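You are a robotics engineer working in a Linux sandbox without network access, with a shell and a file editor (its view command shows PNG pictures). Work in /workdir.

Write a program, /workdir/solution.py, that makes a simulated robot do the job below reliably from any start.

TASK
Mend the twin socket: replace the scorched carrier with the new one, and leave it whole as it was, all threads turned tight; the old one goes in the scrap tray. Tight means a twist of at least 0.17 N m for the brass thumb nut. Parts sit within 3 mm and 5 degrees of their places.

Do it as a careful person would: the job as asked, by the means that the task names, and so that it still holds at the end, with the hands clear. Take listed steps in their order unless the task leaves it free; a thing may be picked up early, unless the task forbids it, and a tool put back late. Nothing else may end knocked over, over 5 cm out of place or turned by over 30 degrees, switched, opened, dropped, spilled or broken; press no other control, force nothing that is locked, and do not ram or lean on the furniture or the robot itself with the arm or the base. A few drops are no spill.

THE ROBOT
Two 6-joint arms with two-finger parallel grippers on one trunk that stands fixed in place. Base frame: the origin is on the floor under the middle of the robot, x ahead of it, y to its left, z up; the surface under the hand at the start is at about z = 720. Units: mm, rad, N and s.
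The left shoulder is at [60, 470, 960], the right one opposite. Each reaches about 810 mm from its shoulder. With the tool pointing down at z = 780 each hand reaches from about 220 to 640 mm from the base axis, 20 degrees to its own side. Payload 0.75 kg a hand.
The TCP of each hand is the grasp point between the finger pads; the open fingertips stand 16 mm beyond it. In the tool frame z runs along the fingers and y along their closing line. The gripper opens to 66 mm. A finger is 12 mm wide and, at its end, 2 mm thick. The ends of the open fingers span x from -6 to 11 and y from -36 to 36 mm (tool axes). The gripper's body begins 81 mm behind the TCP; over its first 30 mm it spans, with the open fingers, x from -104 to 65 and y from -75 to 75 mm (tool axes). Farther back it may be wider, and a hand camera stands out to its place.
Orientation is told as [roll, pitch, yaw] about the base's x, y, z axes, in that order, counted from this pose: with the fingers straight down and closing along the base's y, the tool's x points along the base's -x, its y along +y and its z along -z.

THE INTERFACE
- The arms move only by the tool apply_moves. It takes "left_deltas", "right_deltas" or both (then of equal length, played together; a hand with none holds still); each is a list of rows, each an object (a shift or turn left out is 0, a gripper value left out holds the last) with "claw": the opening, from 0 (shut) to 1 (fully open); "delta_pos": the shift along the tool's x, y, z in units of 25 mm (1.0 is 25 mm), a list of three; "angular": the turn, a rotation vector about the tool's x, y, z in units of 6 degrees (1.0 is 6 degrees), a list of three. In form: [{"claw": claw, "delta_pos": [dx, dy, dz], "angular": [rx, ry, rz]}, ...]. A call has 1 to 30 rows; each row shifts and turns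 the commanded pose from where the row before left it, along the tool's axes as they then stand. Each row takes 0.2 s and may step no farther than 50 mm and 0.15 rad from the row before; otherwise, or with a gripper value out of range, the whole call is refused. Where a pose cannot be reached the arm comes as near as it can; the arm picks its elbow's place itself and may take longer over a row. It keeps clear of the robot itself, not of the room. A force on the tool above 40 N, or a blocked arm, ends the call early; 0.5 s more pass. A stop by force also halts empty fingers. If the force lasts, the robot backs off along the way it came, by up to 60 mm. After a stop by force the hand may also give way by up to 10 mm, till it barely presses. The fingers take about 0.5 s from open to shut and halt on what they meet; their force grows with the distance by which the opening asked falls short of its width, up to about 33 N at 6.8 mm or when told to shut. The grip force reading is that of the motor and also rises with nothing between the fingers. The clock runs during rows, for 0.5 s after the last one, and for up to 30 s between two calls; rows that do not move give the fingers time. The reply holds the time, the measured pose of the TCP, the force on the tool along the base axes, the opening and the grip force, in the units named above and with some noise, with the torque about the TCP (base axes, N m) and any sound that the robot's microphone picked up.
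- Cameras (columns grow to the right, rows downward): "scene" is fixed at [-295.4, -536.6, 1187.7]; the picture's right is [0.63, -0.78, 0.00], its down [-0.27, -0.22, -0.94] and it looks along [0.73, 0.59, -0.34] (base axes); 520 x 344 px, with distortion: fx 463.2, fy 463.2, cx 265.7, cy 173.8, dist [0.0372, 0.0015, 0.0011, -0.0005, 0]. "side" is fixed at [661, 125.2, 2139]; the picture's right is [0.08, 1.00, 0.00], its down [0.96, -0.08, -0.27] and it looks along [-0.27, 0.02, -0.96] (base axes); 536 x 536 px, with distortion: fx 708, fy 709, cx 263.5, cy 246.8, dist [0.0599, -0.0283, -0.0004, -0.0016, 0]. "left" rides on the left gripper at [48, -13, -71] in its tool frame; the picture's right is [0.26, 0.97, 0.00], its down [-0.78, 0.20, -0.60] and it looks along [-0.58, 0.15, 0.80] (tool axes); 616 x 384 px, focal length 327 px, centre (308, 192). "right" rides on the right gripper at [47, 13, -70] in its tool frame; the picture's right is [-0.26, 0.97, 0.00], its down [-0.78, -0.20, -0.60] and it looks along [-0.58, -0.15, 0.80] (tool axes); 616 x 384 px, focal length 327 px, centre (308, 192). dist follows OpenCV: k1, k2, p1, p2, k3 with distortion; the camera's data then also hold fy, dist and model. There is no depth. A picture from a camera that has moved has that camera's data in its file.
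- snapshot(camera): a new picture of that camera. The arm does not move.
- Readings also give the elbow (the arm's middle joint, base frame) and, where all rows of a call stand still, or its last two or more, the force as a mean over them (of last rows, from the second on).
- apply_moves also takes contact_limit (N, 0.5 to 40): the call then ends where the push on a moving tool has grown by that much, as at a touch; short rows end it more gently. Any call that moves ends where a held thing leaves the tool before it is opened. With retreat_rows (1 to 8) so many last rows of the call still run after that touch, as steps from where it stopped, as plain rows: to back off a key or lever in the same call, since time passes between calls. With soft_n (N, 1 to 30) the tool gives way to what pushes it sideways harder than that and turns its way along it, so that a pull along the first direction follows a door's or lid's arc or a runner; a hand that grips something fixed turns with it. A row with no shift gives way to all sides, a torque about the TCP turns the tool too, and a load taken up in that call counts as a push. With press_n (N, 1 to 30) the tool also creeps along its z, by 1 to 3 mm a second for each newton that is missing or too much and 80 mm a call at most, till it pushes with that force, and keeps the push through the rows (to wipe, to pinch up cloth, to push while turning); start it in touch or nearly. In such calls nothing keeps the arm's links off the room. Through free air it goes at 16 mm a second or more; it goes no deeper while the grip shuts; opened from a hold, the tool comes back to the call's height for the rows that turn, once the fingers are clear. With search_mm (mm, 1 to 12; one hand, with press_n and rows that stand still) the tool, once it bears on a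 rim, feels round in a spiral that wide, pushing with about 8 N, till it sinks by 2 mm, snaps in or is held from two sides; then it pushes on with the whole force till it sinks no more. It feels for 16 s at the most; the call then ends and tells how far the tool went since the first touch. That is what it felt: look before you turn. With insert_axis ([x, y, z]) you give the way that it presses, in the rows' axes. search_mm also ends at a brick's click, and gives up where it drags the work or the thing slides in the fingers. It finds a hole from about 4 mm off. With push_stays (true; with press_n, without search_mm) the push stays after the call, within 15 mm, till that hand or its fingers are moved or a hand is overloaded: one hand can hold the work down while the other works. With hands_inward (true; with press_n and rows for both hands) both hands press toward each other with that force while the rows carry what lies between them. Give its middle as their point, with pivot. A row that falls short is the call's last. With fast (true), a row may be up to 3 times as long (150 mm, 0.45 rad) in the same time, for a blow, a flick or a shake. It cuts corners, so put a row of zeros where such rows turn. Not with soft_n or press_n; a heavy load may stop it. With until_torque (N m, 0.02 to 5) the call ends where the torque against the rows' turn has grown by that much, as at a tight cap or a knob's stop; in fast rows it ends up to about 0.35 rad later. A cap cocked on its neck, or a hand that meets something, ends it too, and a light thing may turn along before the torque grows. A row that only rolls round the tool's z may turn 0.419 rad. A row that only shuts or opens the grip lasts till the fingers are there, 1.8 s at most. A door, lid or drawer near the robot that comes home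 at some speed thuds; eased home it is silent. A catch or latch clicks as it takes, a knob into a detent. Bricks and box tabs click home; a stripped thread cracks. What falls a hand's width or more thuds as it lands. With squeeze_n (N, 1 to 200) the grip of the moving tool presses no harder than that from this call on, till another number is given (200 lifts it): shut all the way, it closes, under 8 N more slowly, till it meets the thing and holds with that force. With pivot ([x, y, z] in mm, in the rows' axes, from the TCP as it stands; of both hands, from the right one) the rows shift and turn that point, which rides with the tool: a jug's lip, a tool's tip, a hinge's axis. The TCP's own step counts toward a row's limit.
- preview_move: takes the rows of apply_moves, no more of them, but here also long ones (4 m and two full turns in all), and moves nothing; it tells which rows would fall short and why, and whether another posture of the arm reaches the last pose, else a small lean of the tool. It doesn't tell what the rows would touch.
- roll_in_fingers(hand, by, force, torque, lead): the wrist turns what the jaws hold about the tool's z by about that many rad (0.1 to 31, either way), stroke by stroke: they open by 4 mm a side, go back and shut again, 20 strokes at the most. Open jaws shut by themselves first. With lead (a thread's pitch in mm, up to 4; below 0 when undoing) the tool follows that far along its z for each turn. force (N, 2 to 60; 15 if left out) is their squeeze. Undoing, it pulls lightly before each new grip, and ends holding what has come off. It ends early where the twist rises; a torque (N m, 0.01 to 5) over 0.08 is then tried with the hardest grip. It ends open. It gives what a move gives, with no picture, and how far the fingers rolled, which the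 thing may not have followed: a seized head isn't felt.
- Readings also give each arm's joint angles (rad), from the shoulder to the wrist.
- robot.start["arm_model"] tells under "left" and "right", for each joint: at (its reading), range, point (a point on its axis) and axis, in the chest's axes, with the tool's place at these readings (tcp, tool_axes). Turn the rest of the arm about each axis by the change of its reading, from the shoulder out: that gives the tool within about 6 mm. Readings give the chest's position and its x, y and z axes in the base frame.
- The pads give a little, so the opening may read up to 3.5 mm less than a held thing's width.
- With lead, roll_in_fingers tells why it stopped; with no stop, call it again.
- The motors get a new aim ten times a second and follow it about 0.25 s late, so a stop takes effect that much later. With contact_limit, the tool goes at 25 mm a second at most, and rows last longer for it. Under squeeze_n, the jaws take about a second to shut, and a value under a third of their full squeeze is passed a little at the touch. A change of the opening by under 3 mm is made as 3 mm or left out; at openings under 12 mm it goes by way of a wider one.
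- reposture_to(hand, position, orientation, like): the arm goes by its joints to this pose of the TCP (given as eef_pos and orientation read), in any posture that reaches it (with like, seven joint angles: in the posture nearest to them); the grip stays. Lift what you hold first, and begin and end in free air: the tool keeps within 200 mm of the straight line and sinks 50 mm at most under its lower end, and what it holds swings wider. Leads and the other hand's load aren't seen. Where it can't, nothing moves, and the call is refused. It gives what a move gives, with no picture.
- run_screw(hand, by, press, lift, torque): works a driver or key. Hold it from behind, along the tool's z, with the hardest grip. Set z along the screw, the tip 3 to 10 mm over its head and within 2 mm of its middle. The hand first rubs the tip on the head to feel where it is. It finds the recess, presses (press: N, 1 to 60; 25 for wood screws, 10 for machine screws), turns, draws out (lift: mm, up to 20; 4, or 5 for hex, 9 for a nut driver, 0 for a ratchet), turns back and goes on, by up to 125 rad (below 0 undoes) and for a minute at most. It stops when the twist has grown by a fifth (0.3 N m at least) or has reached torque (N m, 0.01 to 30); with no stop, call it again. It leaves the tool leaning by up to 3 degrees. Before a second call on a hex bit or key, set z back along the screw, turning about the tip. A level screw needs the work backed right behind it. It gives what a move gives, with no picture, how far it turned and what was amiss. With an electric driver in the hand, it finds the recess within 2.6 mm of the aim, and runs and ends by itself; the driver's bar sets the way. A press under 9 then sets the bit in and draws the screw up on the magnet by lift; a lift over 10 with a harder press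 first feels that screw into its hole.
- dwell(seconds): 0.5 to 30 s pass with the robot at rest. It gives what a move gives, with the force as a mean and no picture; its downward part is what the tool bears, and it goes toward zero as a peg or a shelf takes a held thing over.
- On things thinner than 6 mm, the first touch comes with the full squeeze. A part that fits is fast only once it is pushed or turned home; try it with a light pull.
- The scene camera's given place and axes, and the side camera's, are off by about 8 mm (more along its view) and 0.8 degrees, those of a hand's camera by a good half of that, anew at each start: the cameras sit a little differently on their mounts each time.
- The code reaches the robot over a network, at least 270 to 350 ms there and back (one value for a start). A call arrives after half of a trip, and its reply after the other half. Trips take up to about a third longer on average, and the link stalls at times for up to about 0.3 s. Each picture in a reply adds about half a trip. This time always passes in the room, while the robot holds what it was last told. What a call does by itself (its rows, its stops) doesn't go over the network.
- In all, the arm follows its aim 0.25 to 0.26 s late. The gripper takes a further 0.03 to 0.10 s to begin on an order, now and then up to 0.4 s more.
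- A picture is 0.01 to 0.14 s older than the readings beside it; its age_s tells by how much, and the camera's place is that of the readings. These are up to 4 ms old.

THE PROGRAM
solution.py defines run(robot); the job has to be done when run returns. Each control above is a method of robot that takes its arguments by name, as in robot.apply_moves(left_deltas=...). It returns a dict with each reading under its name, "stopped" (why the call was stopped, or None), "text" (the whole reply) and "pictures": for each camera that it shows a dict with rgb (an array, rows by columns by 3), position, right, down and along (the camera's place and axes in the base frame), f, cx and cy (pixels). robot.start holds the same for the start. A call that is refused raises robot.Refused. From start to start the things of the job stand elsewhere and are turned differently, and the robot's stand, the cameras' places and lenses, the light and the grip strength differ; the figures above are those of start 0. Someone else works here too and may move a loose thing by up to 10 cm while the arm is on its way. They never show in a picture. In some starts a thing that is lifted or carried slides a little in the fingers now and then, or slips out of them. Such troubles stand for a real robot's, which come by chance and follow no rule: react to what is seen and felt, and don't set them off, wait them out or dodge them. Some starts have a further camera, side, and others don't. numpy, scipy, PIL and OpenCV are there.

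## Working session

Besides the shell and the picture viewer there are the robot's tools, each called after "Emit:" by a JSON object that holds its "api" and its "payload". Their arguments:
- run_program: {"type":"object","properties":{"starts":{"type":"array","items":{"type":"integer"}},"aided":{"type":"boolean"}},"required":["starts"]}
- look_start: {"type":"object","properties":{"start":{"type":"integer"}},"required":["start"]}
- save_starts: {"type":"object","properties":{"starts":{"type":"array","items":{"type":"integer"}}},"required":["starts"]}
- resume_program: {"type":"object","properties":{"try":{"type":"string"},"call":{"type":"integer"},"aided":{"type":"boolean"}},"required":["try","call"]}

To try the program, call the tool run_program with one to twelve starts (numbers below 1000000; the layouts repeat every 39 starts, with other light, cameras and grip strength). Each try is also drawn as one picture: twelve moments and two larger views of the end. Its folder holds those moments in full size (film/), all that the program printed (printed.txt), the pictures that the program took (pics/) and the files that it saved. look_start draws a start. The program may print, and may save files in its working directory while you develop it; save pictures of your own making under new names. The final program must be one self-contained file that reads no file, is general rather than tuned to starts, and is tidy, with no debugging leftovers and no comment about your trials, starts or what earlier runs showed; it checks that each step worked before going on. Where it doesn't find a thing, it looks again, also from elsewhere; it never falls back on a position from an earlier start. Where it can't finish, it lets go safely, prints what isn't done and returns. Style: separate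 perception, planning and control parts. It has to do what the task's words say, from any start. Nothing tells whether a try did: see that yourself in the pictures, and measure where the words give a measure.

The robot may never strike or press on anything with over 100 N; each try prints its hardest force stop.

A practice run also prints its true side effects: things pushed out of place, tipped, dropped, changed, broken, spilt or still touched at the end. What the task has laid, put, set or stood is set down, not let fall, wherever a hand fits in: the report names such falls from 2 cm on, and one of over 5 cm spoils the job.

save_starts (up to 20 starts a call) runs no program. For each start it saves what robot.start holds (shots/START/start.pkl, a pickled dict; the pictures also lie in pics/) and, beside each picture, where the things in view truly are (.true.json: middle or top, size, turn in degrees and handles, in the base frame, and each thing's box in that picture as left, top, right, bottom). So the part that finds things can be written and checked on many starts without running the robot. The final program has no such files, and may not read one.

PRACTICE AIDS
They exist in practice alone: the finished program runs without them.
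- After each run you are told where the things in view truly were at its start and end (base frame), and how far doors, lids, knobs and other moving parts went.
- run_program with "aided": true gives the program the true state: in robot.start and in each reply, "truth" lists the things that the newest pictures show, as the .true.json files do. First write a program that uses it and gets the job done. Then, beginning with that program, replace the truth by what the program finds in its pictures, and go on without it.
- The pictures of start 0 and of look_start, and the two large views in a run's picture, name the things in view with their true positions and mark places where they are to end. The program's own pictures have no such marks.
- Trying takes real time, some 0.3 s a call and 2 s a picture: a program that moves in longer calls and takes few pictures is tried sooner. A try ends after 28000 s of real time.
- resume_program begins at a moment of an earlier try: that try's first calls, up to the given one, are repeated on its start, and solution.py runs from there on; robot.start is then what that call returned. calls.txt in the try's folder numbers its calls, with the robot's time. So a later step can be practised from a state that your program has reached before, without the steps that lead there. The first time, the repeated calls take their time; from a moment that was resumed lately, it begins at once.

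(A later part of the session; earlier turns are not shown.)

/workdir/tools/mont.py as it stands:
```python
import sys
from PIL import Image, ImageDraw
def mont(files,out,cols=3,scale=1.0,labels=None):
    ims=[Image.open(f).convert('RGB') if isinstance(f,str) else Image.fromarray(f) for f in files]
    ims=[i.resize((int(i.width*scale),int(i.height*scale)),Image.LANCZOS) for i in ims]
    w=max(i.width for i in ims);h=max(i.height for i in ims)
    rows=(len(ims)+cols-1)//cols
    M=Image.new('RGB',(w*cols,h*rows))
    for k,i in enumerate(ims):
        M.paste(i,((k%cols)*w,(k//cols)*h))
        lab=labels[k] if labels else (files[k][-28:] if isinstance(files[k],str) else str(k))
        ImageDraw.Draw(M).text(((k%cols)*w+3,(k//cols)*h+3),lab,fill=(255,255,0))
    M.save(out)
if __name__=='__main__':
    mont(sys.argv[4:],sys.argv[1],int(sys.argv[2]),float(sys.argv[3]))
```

```bash
cd /workdir; cat src/p2_scene.py; cat summ.txt
```

```text
# ======================================================================================
# Perception: the parts, and where they are
# ======================================================================================

CORNERS = list(itertools.product((-1, 1), (-1, 1)))
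STUD_X, STUD_HEIGHT = 60., 54.
SLOT_Y, SLOT_FLOOR = 9.5, 8.
GUIDE_HEIGHT = 6.
TRAY_FLOOR = 4.

# Kinds of surface in the table map; STRANGE is whatever does not look like bare table.
REDDISH, WHITISH, STRANGE = range(3)


class Part:
    """A thing of the job, with its origin at the middle of its underside and x along its length.

    local is its pose in its parent, which is another part, an arm, or None for the table.
    marks tell how it shows in the table map: kind of surface, outer size, inner size and weight.
    It is gripped across its width, with the fingertips at tip_height above its underside, and
    it comes clear of its seat when lifted by depth.
    """
    marks = ()
    tilt = .15
    blur = spread(.1, .15, .08, .08)
    shows_on_parent = True
    tip_height, opening, squeeze, depth = 4., 58., 20., GUIDE_HEIGHT
    turns, leans = np.radians([0, 180]), np.radians([-10, 0, 8, 16, 23, 30])

    def __init__(self, name, parent=None, position=(0, 0, 0)):
        self.name, self.parent = name, parent
        self.seat = pose(position)
        self.local = None if parent is None else self.seat

    @property
    def T(self):
        return self.local if self.parent is None else self.parent.T @ self.local

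    @property
    def root(self):
        return self.parent.root if isinstance(self.parent, Part) else self

    @property
    def height(self):
        return self.size[2]

    def corners(self, T):
        """The corners of its underside when it is at T."""
        return apply(T, np.c_[CORNERS, np.zeros(4)] * self.size / 2)


def outlined(kind, length, width):
    return [(kind, (length, width), (0, 0), 1.), (kind, (length + 36, width + 36), (length + 14, width + 14), -.8)]


class Block(Part):
    size = (200., 100., 20.)
    height = size[2] + STUD_HEIGHT + 4
    marks = [(REDDISH, (200, 100), (165, 70), 1.), (WHITISH, (150, 56), (0, 0), .5), (REDDISH, (236, 136), (214, 114), -1.)]
    shapes = ([Box(size=size, rounding=4.5, channel=RED, step=5.)]
              + [Ring((side * 88.3, 0, 20), radius=2.8, channel=DARK, sunk=True) for side in (-1, 1)]
              + [Box((x * 29.6, y * 23.1, 20), size=(19.5, 2.6, GUIDE_HEIGHT), rounding=.8, channel=WHITE) for x, y in CORNERS]
              + [Box((side * 38, 0, 20), size=(2.6, 31, GUIDE_HEIGHT), rounding=.8, channel=WHITE) for side in (-1, 1)]
              + [Cylinder((side * STUD_X, 0, 20), radius=3., height=STUD_HEIGHT) for side in (-1, 1)])


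class Cover(Part):
    size = (152., 58., 40.)
    marks = outlined(WHITISH, 152, 58)
    tip_height, opening, squeeze, depth = 20., 66., 25., STUD_HEIGHT
    shapes = ([Box(size=(152.2, 58.3, 40), rounding=6., channel=WHITE, step=4.)]
              + [Ring((x * 23, y * SLOT_Y, 30.8), radius=2.6, channel=DARK, sunk=True, step=1.5) for x, y in CORNERS])


class Nut(Part):
    size = (24., 24., 12.)
    marks = outlined(STRANGE, 20, 20)
    tip_height, opening, squeeze, depth = 2.3, 36., 15., 8.
    turns, leans = np.radians(np.arange(0, 360, 45)), [0.]
    shapes = [Cylinder((0, 0, 2.3), radius=12.15, height=8.8, channel=METAL, step=2.),
              Ring((0, 0, 11.1), radius=3.1, channel=METAL, sunk=True, step=1.5)]


class Bar(Part):
    size = (58., 8., 20.)
    marks = outlined(STRANGE, 58, 12)
    tip_height, opening, depth = 11.5, 14.5, 9.
    shapes = ([Box(size=size, rounding=1.5, channel=METAL, step=2.)]
              + [Ring((side * 22.8, 0, 20), radius=2.3, channel=DARK, sunk=True, step=1.5) for side in (-1, 1)]
              + [Ring((0, 0, 20.3), radius=2.6, channel=METAL, sunk=True, step=1.5)])


class NewCarrier(Part):
    size = (72., 42., 17.)
    marks = outlined(WHITISH, 72, 42)
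    tilt = 7.
    shapes = ([Box(size=size, rounding=.4, channel=WHITE, step=2.5)]
              + [Line(a=(-30, s * SLOT_Y + y * 4.8, 17), b=(30, s * SLOT_Y + y * 4.8, 17), out=-y * Y,
                      channel=LIGHT, sunk=True, step=2.5) for s, y in CORNERS]
              + [Line(a=(x * 30, s * SLOT_Y - 4, 17), b=(x * 30, s * SLOT_Y + 4, 17), out=-x * X,
                      channel=LIGHT, sunk=True, step=1.5) for s, x in CORNERS])


class OldCarrier(Part):
    size = NewCarrier.size
    marks = outlined(STRANGE, 72, 42)
    shows_on_parent = False
    shapes = [Box(size=size, rounding=.4, channel=YELLOW, step=2.5)]


class Tray(Part):
    size = (140., 110., 28.)
    marks = outlined(REDDISH, 134, 104) + [(WHITISH, (134, 104), (0, 0), -1.)]
    blur = spread(3, 4, 3, 2)
    shapes = [Box(size=size, rounding=2., channel=RED, step=6., solid=False)]


class Eye:
    """A hand camera: how it sits on the tool, and how far the tool's true pose is from its reading."""

    def __init__(self, picture, tool_read, width):
        view = View(picture)
        self.stated_mount = inverse(view.stated) @ tool_read
        self.mount = self.fit_mount(view, width)
        self.local = np.eye(4)
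        self.last_read = tool_read

    def fit_mount(self, view, width):
        """The tool's pose in the camera, from the outline of the fingers."""
        lines = []
        for side in (-1, 1):
            for a, b, out, step in (((8.18, 3.26, 14), (13.93, 14.97, -14), (1, 1, 0), 1.),
                                    ((6, -.13, 17.08), (-2, .02, 16.42), (0, -.3, 1), .6),
                                    ((-3.1, .21, 14), (-12.96, 2.87, -14), (-1, -1, 0), 1.)):
                a, b, out = np.array([a + Y * width / 2, b + Y * width / 2, out]) * [1, side, 1]
                lines.append(Line(a=a, b=b, out=out, channel=DARK, step=step))
        fit = locate(view, moved(lines, self.stated_mount), np.eye(4), spread(4.5, 4.5, .25, .25), swell=.3)
        return fit.T @ self.stated_mount if fit.good else self.stated_mount

    def true(self, read):
        return pose(read[:3, 3] + self.local[:3, 3], self.local[:3, :3] @ read[:3, :3])

    def as_read(self, T):
        """The readings for one true pose or for an array of them."""
        read = np.array(T)
        read[..., :3, 3] -= self.local[:3, 3]
        read[..., :3, :3] = self.local[:3, :3].T @ read[..., :3, :3]
        return read

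    def view(self, picture, width):
        view = View(picture)
        for side, piece in itertools.product((-1, 1), FINGER_PIECES):
            view.mask(apply(self.mount, (np.array(piece) + Y * width / 2) * [1, side, 1]))
        view.eye, view.tool_read = self, view.stated @ self.stated_mount
        return view


class TableMap:
    """What some views show of a level plane, as a grid over x and y."""
    CELL = 3.
    POINTS = np.stack(np.meshgrid(np.arange(120, 700, CELL), np.arange(-480, 680, CELL), indexing='ij'), -1)

    def __init__(self, views, height):
        points = np.dstack([self.POINTS, np.full(self.POINTS.shape[:2], height)])
        total, weights = 0, 1e-12
        for view in views:
            local = apply(inverse(view.camera), points)
            uv = view.project(local).astype(np.float32)
            steepness = (view.camera[2, 3] - height) / norm(local)
            weight = view.sees(uv) * (local[..., 2] > 0) * (steepness > .5) * steepness ** 16
            colours = cv2.remap(cv2.GaussianBlur(view.rgb, (0, 0), 1.), uv[..., 0], uv[..., 1], cv2.INTER_LINEAR)
            total = total + self.surfaces(colours, colours[weight > 0]) * weight[..., None]
            weights = weights + weight
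        self.kinds = (total / weights[..., None]).astype(np.float32)
        self.seen = weights > 1e-9

    @staticmethod
    def surfaces(colours, seen):
        grey = seen[(np.ptp(seen, axis=1) < .25 * seen.max(1)) & (seen.max(1) > 35)]
        r, g, b = np.moveaxis((colours + 6) / (np.median(grey, axis=0) + 6 if len(grey) else 110), -1, 0)
        warm, yellow, least = (r - g) / (r + g), (g - b) / (g + b), np.minimum(np.minimum(r, g), b)
        reddish = np.clip((warm - .08) / .08, 0, 1) * np.clip((.4 - yellow) / .1, 0, 1)
        whitish = np.clip((least - 1.2) / .3, 0, 1)
        strange = np.maximum(np.clip((np.hypot(warm, yellow) - .05) / .05, 0, 1), np.clip((least - 1.4) / .3, 0, 1))
        return np.dstack([reddish, whitish, strange])

    @classmethod
    def covered(cls, part, T, margin):
        """The cells under a part at the pose T."""
        local = (cls.POINTS - T[:2, 3]) @ T[:2, :2]
        return (np.abs(local) < np.array(part.size[:2]) / 2 + margin).all(-1)

    @classmethod
    def stamp(cls, size, yaw, radius):
        """A rectangle turned by yaw, as a square patch of cells."""
        steps = np.arange(-int(radius / cls.CELL) - 1, int(radius / cls.CELL) + 2) * cls.CELL
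        local = np.stack(np.meshgrid(steps, steps, indexing='ij'), -1) @ turn(UP * yaw)[:2, :2]
        return np.clip((np.array(size) / 2 - np.abs(local)).min(-1) / cls.CELL + .5, 0, 1) * (size[0] > 0)

    def candidates(self, part, others):
        """The places and yaws at which the map looks most like the part, best first."""
        kinds = self.kinds.copy()
        for other in others:
            kinds[self.covered(other, other.T, 8)] = 0
        yaws, scores = np.radians(np.arange(0, 180, 6)), []
        for yaw in yaws:
            score = 0
            for kind, outer, inner, weight in part.marks:
                ring = self.stamp(outer, yaw, norm(outer) / 2) - self.stamp(inner, yaw, norm(outer) / 2)
                score = score + cv2.filter2D(kinds[..., kind], -1, ring * weight / ring.sum(), borderType=cv2.BORDER_CONSTANT)
            scores.append(score)
        best, found = np.max(scores, axis=0), []
        while len(found) < 4 and best.max() > .15:
            cell = np.unravel_index(best.argmax(), best.shape)
            found.append((self.POINTS[cell], yaws[np.argmax(scores, axis=0)[cell]]))
            best[norm(self.POINTS - self.POINTS[cell]) < max(20, part.size[1] / 2)] = 0
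        return found


class Scene:
    """The parts and the two eyes. One Kalman filter holds the eyes' errors and the poses on the table."""

    def __init__(self, eyes):
        top = Block.size[2]
        self.block, self.tray, self.new = Block('socket'), Tray('scrap tray'), NewCarrier('new carrier')
        self.old = OldCarrier('scorched carrier', self.block, UP * top)
        self.cover = Cover('cover', self.block, UP * top)
        self.bars = [Bar('contact bar', self.old, (0, side * SLOT_Y, SLOT_FLOOR)) for side in (-1, 1)]
        self.nuts = [Nut('thumb nut', self.block, (side * STUD_X, 0, top + Cover.size[2])) for side in (-1, 1)]
        self.parts = [self.block, self.tray, self.new, self.old, self.cover] + self.bars + self.nuts
        self.bodies = list(eyes) + self.parts
        self.doubt = np.zeros((6 * len(self.bodies),) * 2)
        for eye in eyes:
            self.loosen(eye, spread(3, 4, 2.5, 3.5))

    def slot(self, body):
        index = 6 * self.bodies.index(body)
        return slice(index, index + 6)

    def loosen(self, body, doubt):
        self.doubt[self.slot(body), self.slot(body)] += doubt

    def lay(self, part, T, doubt):
        """Notes that a part lies on the table at T."""
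        part.parent, part.local = None, T
        self.doubt[self.slot(part)], self.doubt[:, self.slot(part)] = 0, 0
        self.loosen(part, doubt)

    def known(self):
        return [part for part in self.parts if part.root.local is not None]

    def standing(self):
        return [part for part in self.known() if part.parent is None]

    def family(self, part):
        """A part and all that rides on it."""
        return [part] + [member for child in self.parts if child.parent is part for member in self.family(child)]

    def model(self, part):
        shapes = list(part.shapes)
        for child in self.parts:
            if child.parent is part:
                own = moved(self.model(child), child.local)
                for shape in own[:0 if child.shows_on_parent else len(child.shapes)]:
                    shape.channel = None
                shapes += own
        return shapes

    def blockers(self, view, part):
        """The shapes of all other parts, in the camera's frame."""
        family, camera = self.family(part), inverse(view.camera)
        return [shape for other in self.known() if other not in family
                for shape in moved([shape for shape in other.shapes if shape.solid], camera @ other.T)]

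    def account_for_travel(self, view):
        """An eye's error changes with the arm's posture."""
        way = gap(view.eye.last_read, view.tool_read)
        far, turned = min(norm(way[:3]), 300), min(norm(way[3:]), 2)
        view.eye.last_read = view.tool_read
        shift, tilt = .1 + .008 * far + 1.2 * turned, .04 + .0015 * far + .3 * turned
        self.loosen(view.eye, spread(shift, shift, tilt, tilt))

    def sensitivity(self, view, part):
        """How the part's pose in the camera, in the part's axes, follows from the filter's state."""
        H, R = np.zeros((6, len(self.doubt))), np.kron(np.eye(2), part.T[:3, :3].T)
        lever = np.eye(6)
        lever[:3, 3:] = np.cross(part.T[:3, 3] - view.eye.true(view.tool_read)[:3, 3], np.eye(3))
        H[:, self.slot(part)], H[:, self.slot(view.eye)] = R, -R @ lever
        return H

    def absorb(self, view, part, fit):
        H = self.sensitivity(view, part)
        expected = H @ self.doubt @ H.T + part.blur
        gain = self.doubt @ H.T @ np.linalg.inv(np.eye(6) + fit.info @ expected)
        step = gain @ (fit.info @ offset(inverse(view.camera) @ part.T, fit.T) + fit.pull)
        self.doubt -= gain @ fit.info @ H @ self.doubt
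        self.doubt = (self.doubt + self.doubt.T) / 2
        for body in self.bodies:
            if body.local is not None and getattr(body, 'parent', None) is None:
                body.local = stepped(body.local, step[self.slot(body)])

    def track(self, view, part):
        """Fits a part on the table, with all that rides on it, where it is expected; tells whether it is there."""
        self.account_for_travel(view)
        H = self.sensitivity(view, part)
        doubt = 2 * H @ self.doubt @ H.T + spread(.5, .5, .25, .25) + part.blur
        model, expected, blockers = self.model(part), inverse(view.camera) @ part.T, self.blockers(view, part)
        fit = locate(view, model, expected, doubt, blockers)
        if fit.share < .7:
            wider = locate(view, model, expected, doubt + spread(15, 0, 0, 8), blockers)
            if wider.good and wider.share > max(.6, fit.share + .1):
                self.loosen(part, spread(30, 0, 0, 15))
                fit = wider
        if fit.good:
            self.absorb(view, part, fit)
        return fit.good

    def measure(self, view, part, doubt):
        """Fits a part that rides on another or in a hand; tells whether it is there."""
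        fit = locate(view, self.model(part), inverse(view.camera) @ part.T, doubt, self.blockers(view, part))
< truncated lines 321-671 >
....0, 793.0] 
    brass thumb nut [432.0, 198.0, 786.0] [25.0, 25.0, 13.0] -92.0 0 [780.0, 793.0] 
    clothes peg [310.0, 130.0, 725.0] [72.0, 12.0, 10.0] -85.0 0 [720.0, 730.0] 
    contact bar [421.0, 138.0, 758.0] [58.0, 8.0, 20.0] -92.0 0 [748.0, 768.0] 
    contact bar [440.0, 138.0, 758.0] [58.0, 8.0, 20.0] -92.0 0 [748.0, 768.0] 
    cream plug of the power strip [585.0, 65.0, 743.0] [35.0, 37.0, 65.0] -139.0 92 [720.0, 765.0] 
    leaflet [530.0, 520.0, 853.0] [420.0, 193.0, 265.0] -84.0 0 [720.0, 985.0] 
    new carrier [259.0, 449.0, 734.0] [72.0, 42.0, 17.0] 120.0 0 [726.0, 743.0] 
    scrap tray [320.0, -102.0, 734.0] [140.0, 110.0, 28.0] -123.0 0 [720.0, 748.0] 
    socket block [431.0, 138.0, 757.0] [200.0, 100.0, 74.0] -92.0 0 [720.0, 794.0] 
    socket cover [431.0, 138.0, 760.0] [152.0, 58.0, 40.0] -92.0 0 [740.0, 780.0] 
    spares board [223.0, 485.0, 723.0] [120.0, 90.0, 6.0] -83.0 0 [720.0, 726.0] 
== 26 ['scene', 'right', 'left', 'side'] [411.9, 434.4, 977.9] [288.2, 22.3, 942.1] [-0.0, -0.0, 960.1] [ 199.8  979.6 1242.8]
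    brass thumb nut [266.0, 252.0, 786.0] [25.0, 25.0, 13.0] -82.0 0 [780.0, 793.0] 
    brass thumb nut [282.0, 133.0, 786.0] [25.0, 25.0, 13.0] -82.0 0 [780.0, 793.0] 
    clothes peg [310.0, 30.0, 725.0] [72.0, 12.0, 10.0] -85.0 0 [720.0, 730.0] 
    cream plug of the power strip [585.0, -35.0, 743.0] [35.0, 37.0, 65.0] -139.0 92 [720.0, 765.0] 
    leaflet [554.0, 363.0, 853.0] [420.0, 193.0, 265.0] -97.0 0 [720.0, 985.0] 
    new carrier [311.0, 462.0, 734.0] [72.0, 42.0, 17.0] 111.0 8 [720.0, 747.0] 
    scrap tray [339.0, -147.0, 734.0] [140.0, 110.0, 28.0] -113.0 0 [720.0, 748.0] 
    socket block [274.0, 192.0, 757.0] [200.0, 100.0, 74.0] -82.0 0 [720.0, 794.0] 
    socket cover [274.0, 192.0, 760.0] [152.0, 58.0, 40.0] -82.0 0 [740.0, 780.0] 
    spares board [346.0, 404.0, 723.0] [120.0, 90.0, 6.0] -66.0 0 [720.0, 726.0] 
    tape drawer [303.0, 331.0, 606.0] None None None None {'handles': [[138.0, 331.0, 625.0]], 'moves': 'slides', 'axis': [-1.0, 0.0, 0.0], 'now': 0.0, 'shut_open': [0.0, 260.0]}
== 27 ['scene', 'right', 'left', 'side'] [400.0, 242.7, 1030.3] [323.2, -145.2, 1053.0] [0.1, -0.0, 960.1] [-234.9 -486.9 1247. ]
    brass thumb nut [450.0, 135.0, 786.0] [25.0, 25.0, 13.0] -78.0 0 [780.0, 793.0] 
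    brass thumb nut [475.0, 18.0, 786.0] [25.0, 25.0, 13.0] -78.0 0 [780.0, 793.0] 
    clothes peg [360.0, 30.0, 725.0] [72.0, 12.0, 10.0] -85.0 0 [720.0, 730.0] 
    contact bar [453.0, 74.0, 758.0] [58.0, 8.0, 20.0] -78.0 0 [748.0, 768.0] 
    contact bar [472.0, 78.0, 758.0] [58.0, 8.0, 20.0] -78.0 0 [748.0, 768.0] 
    leaflet [670.0, 424.0, 853.0] [420.0, 193.0, 265.0] -86.0 0 [720.0, 985.0] 
    new carrier [351.0, 389.0, 733.0] [72.0, 42.0, 17.0] -51.0 7 [720.0, 746.0] 
    scrap tray [351.0, -178.0, 734.0] [140.0, 110.0, 28.0] -79.0 0 [720.0, 748.0] 
    socket block [462.0, 76.0, 757.0] [200.0, 100.0, 74.0] -78.0 0 [720.0, 794.0] 
    socket cover [462.0, 76.0, 760.0] [152.0, 58.0, 40.0] -78.0 0 [740.0, 780.0] 
    spares board [408.0, 412.0, 723.0] [120.0, 90.0, 6.0] -89.0 0 [720.0, 726.0] 
== 28 ['scene', 'right', 'left', 'side'] [338.7, 343.1, 993.2] [288.8, 12.5, 943.3] [0.1, 0.2, 960.1] [  85.2 1044.4 1030.4]
    brass thumb nut [378.0, 178.0, 786.0] [25.0, 25.0, 13.0] -94.0 0 [780.0, 793.0] 
    brass thumb nut [386.0, 298.0, 786.0] [25.0, 25.0, 13.0] -94.0 0 [780.0, 793.0] 
    clothes peg [360.0, 80.0, 725.0] [72.0, 12.0, 10.0] -85.0 0 [720.0, 730.0] 
    contact bar [372.0, 239.0, 758.0] [58.0, 8.0, 20.0] -94.0 0 [748.0, 768.0] 
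    contact bar [391.0, 237.0, 758.0] [58.0, 8.0, 20.0] -94.0 0 [748.0, 768.0] 
    cream plug of the power strip [635.0, 15.0, 743.0] [35.0, 37.0, 65.0] -139.0 92 [720.0, 765.0] 
    leaflet [609.0, 408.0, 853.0] [420.0, 193.0, 265.0] -101.0 0 [720.0, 985.0] 
    new carrier [342.0, 425.0, 732.0] [72.0, 42.0, 17.0] 37.0 6 [720.0, 745.0] 
    scrap tray [390.0, -70.0, 734.0] [140.0, 110.0, 28.0] -100.0 0 [720.0, 748.0] 
    socket block [382.0, 238.0, 757.0] [200.0, 100.0, 74.0] -94.0 0 [720.0, 794.0] 
    socket cover [382.0, 238.0, 760.0] [152.0, 58.0, 40.0] -94.0 0 [740.0, 780.0] 
    spares board [296.0, 481.0, 723.0] [120.0, 90.0, 6.0] -116.0 0 [720.0, 726.0] 
    tape drawer [353.0, 381.0, 606.0] None None None None {'handles': [[188.0, 381.0, 625.0]], 'moves': 'slides', 'axis': [-1.0, 0.0, 0.0], 'now': 0.0, 'shut_open': [0.0, 260.0]}
    tool drawer [353.0, -156.0, 606.0] None None None None {'handles': [[188.0, -156.0, 625.0]], 'moves': 'slides', 'axis': [-1.0, 0.0, 0.0], 'now': 0.0, 'shut_open': [0.0, 260.0]}
== 29 ['scene', 'right', 'left', 'side'] [408.5, 258.6, 978.6] [340.1, -98.2, 985.5] [0.0, -0.0, 960.0] [ 157.6  975.6 1215.4]
    brass thumb nut [222.0, 44.0, 786.0] [25.0, 25.0, 13.0] -91.0 0 [780.0, 793.0] 
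    brass thumb nut [223.0, 164.0, 786.0] [25.0, 25.0, 13.0] -91.0 0 [780.0, 793.0] 
    clothes peg [310.0, -20.0, 725.0] [72.0, 12.0, 10.0] -85.0 0 [720.0, 730.0] 
    cream plug of the power strip [585.0, -85.0, 743.0] [35.0, 37.0, 65.0] -139.0 92 [720.0, 765.0] 
    leaflet [611.0, 319.0, 853.0] [420.0, 193.0, 265.0] -99.0 0 [720.0, 985.0] 
    new carrier [317.0, 350.0, 734.0] [72.0, 42.0, 17.0] -142.0 0 [726.0, 743.0] 
    scrap tray [336.0, -207.0, 734.0] [140.0, 110.0, 28.0] -97.0 0 [720.0, 748.0] 
    socket block [223.0, 104.0, 757.0] [200.0, 100.0, 74.0] -91.0 0 [720.0, 794.0] 
    socket cover [223.0, 104.0, 760.0] [152.0, 58.0, 40.0] -91.0 0 [740.0, 780.0] 
    spares board [347.0, 311.0, 723.0] [120.0, 90.0, 6.0] -85.0 0 [720.0, 726.0] 
== 30 ['scene', 'right', 'left', 'side'] [371.3, 321.5, 1071.9] [288.8, -15.3, 942.7] [0.1, -0.1, 960.2] [ 140.  1010.9 1043.9]
    brass thumb nut [512.0, 190.0, 786.0] [25.0, 25.0, 13.0] -110.0 0 [780.0, 793.0] 
    brass thumb nut [553.0, 303.0, 786.0] [25.0, 25.0, 13.0] -110.0 0 [780.0, 793.0] 
    clothes peg [410.0, 80.0, 725.0] [72.0, 12.0, 10.0] -85.0 0 [720.0, 730.0] 
    cream plug of the power strip [685.0, 15.0, 743.0] [35.0, 37.0, 65.0] -139.0 92 [720.0, 765.0] 
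    new carrier [429.0, 461.0, 734.0] [72.0, 42.0, 17.0] -41.0 0 [726.0, 743.0] 
    scrap tray [427.0, -129.0, 734.0] [140.0, 110.0, 28.0] -62.0 0 [720.0, 748.0] 
    socket block [533.0, 247.0, 757.0] [200.0, 100.0, 74.0] -110.0 0 [720.0, 794.0] 
    socket cover [533.0, 247.0, 760.0] [152.0, 58.0, 40.0] -110.0 0 [740.0, 780.0] 
    spares board [411.0, 483.0, 723.0] [120.0, 90.0, 6.0] -113.0 0 [720.0, 726.0] 
    tool drawer [403.0, -156.0, 606.0] None None None None {'handles': [[238.0, -156.0, 625.0]], 'moves': 'slides', 'axis': [-1.0, 0.0, 0.0], 'now': 0.0, 'shut_open': [0.0, 260.0]}
== 31 ['scene', 'right', 'left', 'side'] [370.7, 444.1, 976.9] [289.6, 5.9, 1051.0] [-0.2, -0.1, 959.9] [-155.8 -505.5 1166.2]
    brass thumb nut [452.0, 202.0, 786.0] [25.0, 25.0, 13.0] -98.0 0 [780.0, 793.0] 
    brass thumb nut [468.0, 321.0, 786.0] [25.0, 25.0, 13.0] -98.0 0 [780.0, 793.0] 
    clothes peg [310.0, 80.0, 725.0] [72.0, 12.0, 10.0] -85.0 0 [720.0, 730.0] 
    contact bar [450.0, 262.0, 758.0] [58.0, 8.0, 20.0] -98.0 0 [748.0, 768.0] 
    contact bar [469.0, 260.0, 758.0] [58.0, 8.0, 20.0] -98.0 0 [748.0, 768.0] 
    cream plug of the power strip [585.0, 15.0, 743.0] [35.0, 37.0, 65.0] -139.0 92 [720.0, 765.0] 
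    leaflet [640.0, 490.0, 853.0] [420.0, 193.0, 265.0] -90.0 0 [720.0, 985.0] 
    new carrier [310.0, 515.0, 732.0] [72.0, 42.0, 17.0] 150.0 6 [720.0, 744.0] 
    scrap tray [364.0, -91.0, 734.0] [140.0, 110.0, 28.0] -71.0 0 [720.0, 748.0] 
    socket block [460.0, 261.0, 757.0] [200.0, 100.0, 74.0] -98.0 0 [720.0, 794.0] 
    socket cover [460.0, 261.0, 760.0] [152.0, 58.0, 40.0] -98.0 0 [740.0, 780.0] 
    spares board [264.0, 460.0, 723.0] [120.0, 90.0, 6.0] -55.0 0 [720.0, 726.0] 
    tape drawer [303.0, 381.0, 606.0] None None None None {'handles': [[138.0, 381.0, 625.0]], 'moves': 'slides', 'axis': [-1.0, 0.0, 0.0], 'now': 0.0, 'shut_open': [0.0, 260.0]}
== 32 ['scene', 'right', 'left', 'side'] [352.2, 269.6, 1000.8] [281.8, -68.6, 1060.2] [0.0, 0.2, 960.0] [ 132.1 1032.9 1175.5]
    brass thumb nut [516.0, 218.0, 786.0] [25.0, 25.0, 13.0] -85.0 0 [780.0, 793.0] 
    brass thumb nut [526.0, 98.0, 786.0] [25.0, 25.0, 13.0] -85.0 0 [780.0, 793.0] 
    clothes peg [410.0, 30.0, 725.0] [72.0, 12.0, 10.0] -85.0 0 [720.0, 730.0] 
    new carrier [367.0, 326.0, 732.0] [72.0, 42.0, 17.0] -59.0 5 [720.0, 745.0] 
    scrap tray [385.0, -153.0, 734.0] [140.0, 110.0, 28.0] -95.0 0 [720.0, 748.0] 
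    socket block [521.0, 158.0, 757.0] [200.0, 100.0, 74.0] -85.0 0 [720.0, 794.0] 
    socket cover [521.0, 158.0, 760.0] [152.0, 58.0, 40.0] -85.0 0 [740.0, 780.0] 
    spares board [396.0, 417.0, 723.0] [120.0, 90.0, 6.0] -79.0 0 [720.0, 726.0] 
    tape drawer [403.0, 331.0, 606.0] None None None None {'handles': [[238.0, 331.0, 625.0]], 'moves': 'slides', 'axis': [-1.0, 0.0, 0.0], 'now': 0.0, 'shut_open': [0.0, 260.0]}
== 33 ['scene', 'right', 'left', 'side'] [352.1, 225.8, 1073.4] [338.5, -103.5, 1040.8] [-0.0, 0.0, 959.8] [  85.6  991.1 1222.3]
    brass thumb nut [569.0, 105.0, 786.0] [25.0, 25.0, 13.0] -92.0 0 [780.0, 793.0] 
    brass thumb nut [573.0, 225.0, 786.0] [25.0, 25.0, 13.0] -92.0 0 [780.0, 793.0] 
    clothes peg [410.0, 30.0, 725.0] [72.0, 12.0, 10.0] -85.0 0 [720.0, 730.0] 
    new carrier [355.0, 330.0, 734.0] [72.0, 42.0, 17.0] 56.0 8 [720.0, 748.0] 
    scrap tray [417.0, -148.0, 734.0] [140.0, 110.0, 28.0] -121.0 0 [720.0, 748.0] 
    socket block [571.0, 165.0, 757.0] [200.0, 100.0, 74.0] -92.0 0 [720.0, 794.0] 
    socket cover [571.0, 165.0, 760.0] [152.0, 58.0, 40.0] -92.0 0 [740.0, 780.0] 
    spares board [361.0, 394.0, 723.0] [120.0, 90.0, 6.0] -105.0 0 [720.0, 726.0] 
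== 34 ['scene', 'right', 'left', 'side'] [308.5, 174.7, 1066.0] [351.7, -38.2, 1011.9] [0.0, 0.1, 959.9] [ 165.6  991.4 1175.4]
    brass thumb nut [431.0, 99.0, 786.0] [25.0, 25.0, 13.0] -98.0 0 [780.0, 793.0] 
    brass thumb nut [448.0, 218.0, 786.0] [25.0, 25.0, 13.0] -98.0 0 [780.0, 793.0] 
    clothes peg [310.0, -20.0, 725.0] [72.0, 12.0, 10.0] -85.0 0 [720.0, 730.0] 
    contact bar [430.0, 160.0, 758.0] [58.0, 8.0, 20.0] -98.0 0 [748.0, 768.0] 
    contact bar [449.0, 157.0, 758.0] [58.0, 8.0, 20.0] -98.0 0 [748.0, 768.0] 
    cream plug of the power strip [585.0, -85.0, 743.0] [35.0, 37.0, 65.0] -139.0 92 [720.0, 765.0] 
    new carrier [296.0, 253.0, 733.0] [72.0, 42.0, 17.0] -19.0 6 [720.0, 745.0] 
    scrap tray [367.0, -189.0, 734.0] [140.0, 110.0, 28.0] -60.0 0 [720.0, 748.0] 
    socket block [439.0, 158.0, 757.0] [200.0, 100.0, 74.0] -98.0 0 [720.0, 794.0] 
    socket cover [439.0, 158.0, 760.0] [152.0, 58.0, 40.0] -98.0 0 [740.0, 780.0] 
    spares board [267.0, 323.0, 723.0] [120.0, 90.0, 6.0] -74.0 0 [720.0, 726.0] 
== 35 ['scene', 'right', 'left', 'side'] [370.5, 334.4, 986.3] [289.3, 9.7, 1037.9] [-0.1, 0.1, 959.9] [-134.4 -463.1 1160.1]
    brass thumb nut [559.0, 216.0, 786.0] [25.0, 25.0, 13.0] -101.0 0 [780.0, 793.0] 
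    brass thumb nut [581.0, 333.0, 786.0] [25.0, 25.0, 13.0] -101.0 0 [780.0, 793.0] 
    clothes peg [460.0, 130.0, 725.0] [72.0, 12.0, 10.0] -85.0 0 [720.0, 730.0] 
    new carrier [392.0, 524.0, 734.0] [72.0, 42.0, 17.0] 62.0 0 [726.0, 743.0] 
    scrap tray [476.0, -120.0, 734.0] [140.0, 110.0, 28.0] -110.0 0 [720.0, 748.0] 
    socket block [570.0, 274.0, 757.0] [200.0, 100.0, 74.0] -101.0 0 [720.0, 794.0] 
    socket cover [570.0, 274.0, 760.0] [152.0, 58.0, 40.0] -101.0 0 [740.0, 780.0] 
    spares board [422.0, 480.0, 723.0] [120.0, 90.0, 6.0] -67.0 0 [720.0, 726.0] 
    tape drawer [453.0, 431.0, 606.0] None None None None {'handles': [[288.0, 431.0, 625.0]], 'moves': 'slides', 'axis': [-1.0, 0.0, 0.0], 'now': 0.0, 'shut_open': [0.0, 260.0]}
== 36 ['scene', 'right', 'left', 'side'] [329.1, 130.2, 1018.0] [320.0, -151.4, 1043.0] [0.0, 0.1, 959.9] [ 143.9 1069.4 1048.8]
    brass thumb nut [451.0, 14.0, 786.0] [25.0, 25.0, 13.0] -116.0 0 [780.0, 793.0] 
    brass thumb nut [504.0, 122.0, 786.0] [25.0, 25.0, 13.0] -116.0 0 [780.0, 793.0] 
    clothes peg [360.0, 30.0, 725.0] [72.0, 12.0, 10.0] -85.0 0 [720.0, 730.0] 
    cream plug of the power strip [635.0, -35.0, 743.0] [35.0, 37.0, 65.0] -139.0 92 [720.0, 765.0] 
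    new carrier [385.0, 335.0, 733.0] [72.0, 42.0, 17.0] -11.0 6 [720.0, 746.0] 
    scrap tray [272.0, -134.0, 734.0] [140.0, 110.0, 28.0] -88.0 0 [720.0, 748.0] 
    socket block [477.0, 68.0, 757.0] [200.0, 100.0, 74.0] -116.0 0 [720.0, 794.0] 
    socket cover [477.0, 68.0, 760.0] [152.0, 58.0, 40.0] -116.0 0 [740.0, 780.0] 
    spares board [314.0, 322.0, 723.0] [120.0, 90.0, 6.0] -114.0 0 [720.0, 726.0] 
    tool drawer [353.0, -206.0, 606.0] None None None None {'handles': [[188.0, -206.0, 625.0]], 'moves': 'slides', 'axis': [-1.0, 0.0, 0.0], 'now': 0.0, 'shut_open': [0.0, 260.0]}
== 37 ['scene', 'right', 'left', 'side'] [363.4, 207.8, 1029.3] [352.2, -38.8, 974.3] [-0.0, -0.1, 959.9] [ 102.4 1270.7 1406.9]
    brass thumb nut [518.0, 100.0, 786.0] [25.0, 25.0, 13.0] -96.0 0 [780.0, 793.0] 
    brass thumb nut [531.0, 219.0, 786.0] [25.0, 25.0, 13.0] -96.0 0 [780.0, 793.0] 
    clothes peg [410.0, 80.0, 725.0] [72.0, 12.0, 10.0] -85.0 0 [720.0, 730.0] 
    cream plug of the power strip [685.0, 15.0, 743.0] [35.0, 37.0, 65.0] -139.0 92 [720.0, 765.0] 
    new carrier [404.0, 404.0, 734.0] [72.0, 42.0, 17.0] -19.0 0 [726.0, 743.0] 
    scrap tray [432.0, -112.0, 734.0] [140.0, 110.0, 28.0] -110.0 0 [720.0, 748.0] 
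    socket block [525.0, 159.0, 757.0] [200.0, 100.0, 74.0] -96.0 0 [720.0, 794.0] 
    socket cover [525.0, 159.0, 760.0] [152.0, 58.0, 40.0] -96.0 0 [740.0, 780.0] 
    spares board [415.0, 346.0, 723.0] [120.0, 90.0, 6.0] -96.0 0 [720.0, 726.0] 
    tool drawer [403.0, -156.0, 606.0] None None None None {'handles': [[238.0, -156.0, 625.0]], 'moves': 'slides', 'axis': [-1.0, 0.0, 0.0], 'now': 0.0, 'shut_open': [0.0, 260.0]}
== 38 ['scene', 'right', 'left', 'side'] [371.2, 455.6, 991.5] [289.7, -13.8, 1070.2] [0.1, 0.0, 960.0] [ 206.4 1069.1 1278.8]
    brass thumb nut [381.0, 180.0, 786.0] [25.0, 25.0, 13.0] -96.0 0 [780.0, 793.0] 
    brass thumb nut [393.0, 299.0, 786.0] [25.0, 25.0, 13.0] -96.0 0 [780.0, 793.0] 
    clothes peg [310.0, 80.0, 725.0] [72.0, 12.0, 10.0] -85.0 0 [720.0, 730.0] 
    contact bar [397.0, 239.0, 758.0] [58.0, 8.0, 20.0] -96.0 0 [748.0, 768.0] 
    cream plug of the power strip [585.0, 15.0, 743.0] [35.0, 37.0, 65.0] -139.0 92 [720.0, 765.0] 
    leaflet [641.0, 472.0, 853.0] [420.0, 193.0, 265.0] -97.0 0 [720.0, 985.0] 
    new carrier [285.0, 412.0, 734.0] [72.0, 42.0, 17.0] -1.0 0 [726.0, 743.0] 
    scrap tray [333.0, -144.0, 734.0] [140.0, 110.0, 28.0] -123.0 0 [720.0, 748.0] 
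    socket block [387.0, 240.0, 757.0] [200.0, 100.0, 74.0] -96.0 0 [720.0, 794.0] 
    socket cover [387.0, 240.0, 760.0] [152.0, 58.0, 40.0] -96.0 0 [740.0, 780.0] 
    spares board [251.0, 454.0, 723.0] [120.0, 90.0, 6.0] -97.0 0 [720.0, 726.0] 
```

```bash
cd /workdir; sed -n 316,348p src/p2_scene.py; ls runs | tail -12; cat tools/ld.py | head -40
```

```text
        return fit.good

    def measure(self, view, part, doubt):
        """Fits a part that rides on another or in a hand; tells whether it is there."""
        fit = locate(view, self.model(part), inverse(view.camera) @ part.T, doubt, self.blockers(view, part))
        if fit.good:
            part.local = inverse(part.parent.T) @ view.camera @ fit.T
        return fit.good

    def search(self, views, part):
        """Looks for a part anywhere on the table that the views show; tells whether it was found."""
        others = [other for other in self.standing() if other is not part]
        model, best = self.model(part), None
        for eye in {view.eye: None for view in views}:
            own = [view for view in views if view.eye is eye]
            for place, yaw in TableMap(own, TABLE + .8 * part.size[2]).candidates(part, others):
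                if part.local is not None and np.cos(yaw - yaw_of(part.T)) < 0:
                    yaw += np.pi
                T = level(np.r_[place, TABLE], yaw)
                view = max(own, key=lambda view: len(Outline(view, model, inverse(view.camera) @ T).points))
                fit = locate(view, model, inverse(view.camera) @ T, spread(7, 6, max(3, part.tilt), 5), self.blockers(view, part))
                if fit.good and fit.share > .55 and (best is None or fit.score > best[0].score):
                    best = fit, view
        if best is None:
            return False
        fit, view = best
        T = view.camera @ fit.T
        self.lay(part, level(np.r_[T[:2, 3], TABLE + part.tilt / 2], yaw_of(T)), spread(100, .2 + part.tilt / 2, part.tilt, 30))
        self.account_for_travel(view)
        self.absorb(view, part, fit)
        return True


016_start12
016_start7
017_start12
017_start7
018_start7
019_start12
020_start12
021_start12
022_start12
022_start17
022_start28
022_start7
import sys,pickle,glob,time
sys.path.insert(0,'/workdir/dev');sys.path.insert(0,'/workdir/tools')
import hooks
M=hooks.load('/workdir/build/mend.py');globals().update({k:v for k,v in vars(M).items() if not k.startswith('__')})
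from mont import mont
np.set_printoptions(precision=1,suppress=True,linewidth=220)
def rundir(p): return sorted(glob.glob('/workdir/runs/%s*'%p))[-1]
def stream(path):
    with open(path,'rb') as f:
        while True:
            try: yield pickle.load(f)
            except EOFError: return
def log(p): return list(stream(rundir(p)+'/log.pkl'))
def views(p,which=None):
    """yields (index, job, arm, view) as they were just before the picture was used"""
    for i,n,side,r,stated,f,rgb,job in stream(rundir(p)+'/views.pkl'):
        if which is not None and i not in which: continue
        job=pickle.loads(job);job.link.readings=r;arm=[a for a in job.arms if a.side==side][0]
        pic=dict(rgb=rgb,f=f,cx=308,cy=192,position=stated[:3,3],right=stated[:3,0],down=stated[:3,1],along=stated[:3,2])
        yield i,job,arm,arm.eye.view(pic,arm.width)
def draw(v,fits,scale=1.5,label=''):
    im=cv2.resize(v.rgb.astype(np.uint8),None,fx=scale,fy=scale,interpolation=cv2.INTER_CUBIC)
    for f in fits:
        label+=' %.2f'%f.share
        if not f.count: continue
        for uv,h in zip(v.project(apply(f.T,f.outline.points)),f.hit):
            x,y=((uv+.5)*scale).astype(int);im[max(y,0):max(y+2,0),max(x,0):max(x+2,0)]=(0,200,255) if h>.4 else (255,0,255)
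    cv2.putText(im,label,(4,18),0,.6,(255,255,0),2)
    return im
def commands(L,side,K,cmd=None):
    """per call: commanded joints of each row, joints read before and after"""
    out=[];q=None
    def read(r): return pose(r[side+'_eef_pos'],Rotation.from_euler('xyz',r[side+'_orientation']).as_matrix()@FINGERS_DOWN)
    for n,c,k,r in L:
        if 'time_s' not in r: continue
        qa=K.solve(read(r),np.array(r[side+'_joint angles'])[K.JOINTS]);rows=[];q=qa if q is None else q
        if c=='reposture_to' and k['hand']==side: cmd=pose(k['position'],Rotation.from_euler('xyz',k['orientation']).as_matrix()@FINGERS_DOWN);rows=[K.solve(cmd,qa)]
        elif c=='apply_moves' and side+'_deltas' in k and cmd is not None:
            qq=q
            for row in k[side+'_deltas']:
```

```bash
cd /workdir; cat tools/g.sh; for r in 016_start12 016_start7; do echo == $r; W=150 tools/g.sh $r 'STEP|lower|TROUB' | grep -A14 'STEP 10' | cut -c1-170; done; for r in 022_start12 022_start17 022_start28 022_start7 021_start12; do echo == $r; W=130 tools/g.sh $r 'SEARCH thumb|SEARCH   dip' | grep -A1 'thumb' | grep -v '^--' | paste - - | awk '{$1="";$2="";print}' | cut -c1-150 ; done
```

```text
#!/bin/bash
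# g.sh run regex [from to] : compact grep of a trace
awk -v a=${3:-0} -v b=${4:-99999} '$1>=a && $1<=b' /workdir/runs/$1*/trace.txt | grep -E "$2" | sed -E 's/ +/ /g; s/\[ /[/g; s/ \]/]/g; s/^ ?([0-9]+) [0-9.]+ /\1 /; s/-0\. /0 /g; s/\. / /g; s/\.\]/]/g' | cut -c1-${W:-220}
== 016_start12
527 === STEP 10 call 527 real 878 cpu 35
544 lower 2 left [-0.4 -0.7 -0.9 -5.7 2.7 2.5] l at [374.2 32.7 738.5] q7 -0.32 F [-10.8 14.3 3.8] Mz 0.02 w 36.0 
567 lower 2 left [1.5 -0.4 9 -3.3 -3.1 -0.1] l at [402.4 174.9 813.8] q7 -0.12 F [0.8 -0.1 12.4] Mz -0.03 w 22.6 TRUE [405, 173, 800] y64 t3 err [-2.5
574 lower 2 left [1.7 -1.2 7.7 -7.7 -8.6 0.9] l at [402.4 174.4 812.3] q7 -0.12 F [4.9 -3.9 11.4] Mz -0.03 w 22.6 TRUE [405, 172, 800] y64 t8 err [-2.
589 lower 2 left [0.3 0.9 8.4 1 -1 3.4] l at [399.6 177.6 811.8] q7 -0.15 F [-0.2 1.3 10.1] Mz 0.05 w 22.6 TRUE [403, 174, 800] y64 t2 err [-2.6 2.5 0
608 lower 2 left [0.9 -0.5 9.2 -2.6 -5.8 3.1] l at [402.2 176.3 812.3] q7 -0.14 F [-10.2 8.6 7.3] Mz 0.05 w 22.6 TRUE [406, 173, 800] y65 t1 err [-2.8
623 lower 4 left [0.7 -0.4 1.3 -4.2 -5.6 3] l at [400.7 177.5 804.4] q7 -0.14 F [-4.1 4.4 13.2] Mz 0.06 w 22.6 TRUE [404, 174, 792] y65 t0 err [-2 2.3
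636 lower 2 left [0.4 -0.5 0.3 -2.4 -3.2 1.3] l at [402.2 175.3 805.5] q7 2.35 F [-0.7 0 3.7] Mz -0.03 w 35.5 
692 !!! TROUBLE the fingers did not shut on the thumb nut
703 lower 2 left [-1.2 -0.3 -2.4 2.2 5 0.7] l at [421.7 191.4 797] q7 2.34 F [0.1 -1.5 4.4] Mz 0.00 w 35.5 
713 !!! TROUBLE the fingers did not shut on the thumb nut
718 !!! TROUBLE the socket has moved
728 lower 2 left [-1.4 0.1 -1.6 2.9 4.5 2] l at [391.7 216.6 797.5] q7 2.36 F [-2.2 0.4 4.1] Mz -0.03 w 36.0 
747 !!! TROUBLE the fingers did not shut on the thumb nut
752 !!! TROUBLE the socket has moved
== 016_start7
== 022_start12
== 022_start17
== 022_start28
== 022_start7
== 021_start12
  thumb nut (2, 0) from [0.6 -0.4 12.6 0.2 0.3 -0.1] 834 SEARCH dip [0.7 1 9.5 0.6 0 -0] -0.10 F [-7.1 7.7 6.7] Mz -0.03 w 22.5
  thumb nut (-2, 0) from [-3.3 1.8 12.3 0.2 1 -0] 842 SEARCH dip [-2.8 3.2 9.3 0.5 0.8 0.1] -0.09 F [-1.7 1.4 9.1] Mz 0.02 w 22.5
  thumb nut (0, 2) from [0 1.9 12.5 0.3 0.7 0.2] 859 SEARCH dip [0.5 3.9 9.4 0.7 0.4 0.3] -0.09 F [-5.1 4.5 8.3] Mz 0.02 w 22.6
  thumb nut (-1.5, -1.5) from [-2.9 1.3 12.5 0.7 0 -0.1] 876 SEARCH dip [-2.6 3.6 9.6 1.1 -0.4 -0.1] -0.11 F [-7 7.2 6.3] Mz 0.01 w 22.6
  thumb nut (0, 0) from [-0.5 1.7 13.1 0.6 -0.7 -0.1] 893 SEARCH dip [-0.2 3.4 9.8 0.9 -0.9 0] -0.10 F [-5.2 4.7 5.8] Mz 0.01 w 22.6
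  thumb nut (0, 0) from [-2.5 2.2 13.7 1.1 0 -0.1] 917 SEARCH dip [-1.4 3.6 10 1.5 -0.6 0.1] -0.11 F [-3.2 4.6 8.2] Mz -0.05 w 22.6
  thumb nut (0, 0) from [-1.3 1.6 12 0.6 -0.1 -0.1] 934 SEARCH dip [-1.8 2.5 9.3 0.9 -0.6 -0.1] -0.11 F [2.6 -0.9 12.3] Mz -0.05 w 22.6
  thumb nut (2, 0) from [-0.2 0.9 14.1 0.7 -0.3 -0.2] 953 SEARCH dip [0.9 3.2 9.9 1 -1 -0.1] -0.10 F [-7.1 8.1 6.6] Mz 0.02 w 22.6
  thumb nut (-2, 0) from [-2.9 3.1 12.6 0.4 0.1 -0.1] 963 SEARCH dip [-1.7 5.3 9.9 0.7 -0.4 -0.3] -0.10 F [-8.4 7.9 6.8] Mz 0.03 w 22.6
  thumb nut (0, 2) from [0.5 3.9 12.8 0.4 -0.1 0.1] 980 SEARCH dip [1.9 5.8 9.8 0.6 -0.9 0.1] -0.07 F [-9.6 9.4 6.8] Mz 0.06 w 22.5
  thumb nut (-1.5, -1.5) from [-2.7 1.4 12.2 0.8 -0.2 -0.1] 997 SEARCH dip [0.2 2.8 10 1.2 -1.1 -0.4] -0.09 F [-9.6 7.2 7.6] Mz -0.01 w 22.5
  thumb nut (0, 0) from [-0.8 0.5 12.5 0.8 -0.1 -0.2] 1013 SEARCH dip [0.9 1.5 9.2 0.9 -0.7 -0.4] -0.09 F [-0.3 1.2 10.3] Mz -0.01 w 22.5
  thumb nut (0, 0) from [0.5 2.2 11.5 0.6 -0.7 -0.1] 1036 SEARCH dip [2.3 3.6 9.4 0.9 -1.5 -0.3] -0.09 F [-9.3 10 7.3] Mz 0.04 w 22.5
  thumb nut (0, 0) from [-1 1.5 13 0.5 0.2 -0.1] 1053 SEARCH dip [0.6 3.2 9.6 0.7 -0.3 -0.3] -0.09 F [-2.6 3.1 6.3] Mz 0.01 w 22.5
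  thumb nut (2, 0) from [0.7 -0.1 12.6 0.6 -0.3 -0.4] 1072 SEARCH dip [2.4 2 9.8 0.9 -0.8 -0.8] -0.10 F [-8.4 7.1 6.3] Mz -0.01 w 22.5
  thumb nut (-2, 0) from [-3.8 3.9 14 0.5 -0.1 -0.4] 1095 SEARCH dip [-1.2 8 6.7 0.7 -1 -0.8] -0.08 F [-2.5 4.2 2.8] Mz 0.00 w 22.6
  thumb nut (0, 2) from [1.6 3.4 12.9 0.2 -0.7 -0.4] 1112 SEARCH dip [3.2 5.9 10 0.3 -1.2 -0.9] -0.09 F [-7.5 7.6 5.6] Mz 0.02 w 22.5
  thumb nut (-1.5, -1.5) from [-4.4 2.4 14.1 0.6 -0.3 -0.4] 1129 SEARCH dip [-2.4 5.9 9.7 0.7 -1 -0.7] -0.07 F [-0.7 1 8.1] Mz -0.06 w 22.5
  thumb nut (0, 0) from [-0.4 1.5 10.3 0.3 0.1 -0.3] 1146 SEARCH dip [0.8 2.7 9.5 0.5 -0.4 -0.6] -0.07 F [-8.8 10.1 8.2] Mz 0.03 w 22.5
  thumb nut (0, 0) from [-2.2 2.3 12.8 0.2 0.3 -0.3] 1169 SEARCH dip [-0.4 5.1 9.6 0.3 -0.3 -0.6] -0.07 F [-2.6 4.5 7.4] Mz 0.04 w 22.5
  thumb nut (0, 0) from [-0.3 1.4 13.1 0.4 -0.4 -0.4] 1192 SEARCH dip [0.8 3.9 9.7 0.6 -1.1 -0.8] -0.08 F [-9.9 8.2 6.2] Mz 0.11 w 22.5
  thumb nut (2, 0) from [1.2 0.4 12.7 -0.1 -0.2 -0.4] 1211 SEARCH dip [2.2 2 9.8 0.1 -0.8 -0.8] -0.07 F [-8.3 7.8 5.8] Mz 0.01 w 22.5
  thumb nut (-2, 0) from [-2.9 3.4 11.8 0.1 0 -0.4] 1234 SEARCH dip [-2.3 5.2 9.4 0.2 -0.3 -0.8] -0.07 F [-2 4.4 8.2] Mz 0.02 w 22.5
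  thumb nut (0, 2) from [1.6 3.8 11.3 0 -0.4 -0.5] 1256 SEARCH dip [1.6 5.7 9.3 0 -0.5 -1] -0.09 F [3.6 -2 12.3] Mz 0.02 w 22.6
  thumb nut (-1.5, -1.5) from [-5.1 1.5 13.6 0.5 0.3 -0.4] 1273 SEARCH dip [-3.1 3.5 9.9 0.6 -0.5 -0.9] -0.10 F [-1.6 2.8 9.1] Mz 0.00 w 22.6
  thumb nut (0, 0) from [-1.2 1.4 13.2 0.2 -0.3 -0.6] 1296 SEARCH dip [0 3.1 9.6 0.2 -0.8 -1.3] -0.11 F [-3.7 3.8 6.5] Mz 0.07 w 22.6
  thumb nut (0, 0) from [-1.3 1.5 11.2 0.5 0.5 -0.6] 1313 SEARCH dip [-0.9 2.7 9.7 0.6 0.3 -1.2] -0.13 F [-1.3 3.8 11.4] Mz -0.01 w 22.6
  thumb nut (0, 0) from [-3.2 1 13.3 0.2 0.9 -0.6] 1330 SEARCH dip [-1.7 3.3 9.3 0.2 0.4 -1.5] -0.13 F [-2.2 2.3 7.2] Mz -0.03 w 22.6
  thumb nut (2, 0) from [2.9 0.5 9.6 0 0.5 -0.7] 1349 SEARCH dip [3.2 1.2 9.3 0.1 0.4 -1.5] -0.13 F [-4.4 4.9 9.6] Mz -0.03 w 22.6
  thumb nut (-2, 0) from [-3.3 1.6 10.5 -0.1 1 -0.1] 1361 SEARCH dip [-2.4 2.3 8.1 0 0.9 -0.9] -0.07 F [10.5 -8 12.1] Mz -0.02 w 22.6
  thumb nut (0, 2) from [1.3 2.7 10.3 0.2 0.7 -1] 1378 SEARCH dip [4.8 4.4 -0.3 0.4 -0.1 -1.9] -0.07 F [-2.6 1.5 4.6] Mz 0.05 w 22.6
  thumb nut (-1.5, -1.5) from [-2.9 1.2 10.2 -0.5 0.6 -1] 1394 SEARCH dip [0.1 2.4 3.4 -0.3 -0.3 -1.9] -0.07 F [-8 8 6.1] Mz -0.01 w 22.6
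  thumb nut (0, 0) from [0.5 0.4 10.8 0.4 0.7 -0.8] 1411 SEARCH dip [4.7 2.1 0.4 0.5 -0.4 -1.6] -0.07 F [-2 2.5 2.8] Mz 0.06 w 20.2
```

```bash
cd /workdir; grep -l roll_in_fingers runs/*/calls.txt 2>/dev/null; grep -h roll_in_fingers runs/*/calls.txt | cut -c1-260 | head -12; ls runs | tr '\n' ' '; ls runs/016_start12 | grep -v '^v[0-9]' | tr '\n' ' '
```

```text
runs/008_start7/calls.txt
47 113.8 s roll_in_fingers
003_start0 004_start0 005_start0 006_start7 007_start7 008_start7 009_start7 010_start7 011_start7 012_start7 013_start7 014_start0 014_start14 014_start18 014_start19 014_start2 014_start25 014_start4 014_start9 015_start7 016_start12 016_start7 017_start12 017_start7 018_start7 019_start12 020_start12 021_start12 022_start12 022_start17 022_start28 022_start7 calls.txt ck00.pkl ck01.pkl ck02.pkl ck03.pkl ck04.pkl ck05.pkl ck06.pkl ck07.pkl ck08.pkl ck09.pkl ck10.pkl film film.png log.pkl pics printed.txt solution.py trace.txt views.pkl 
```

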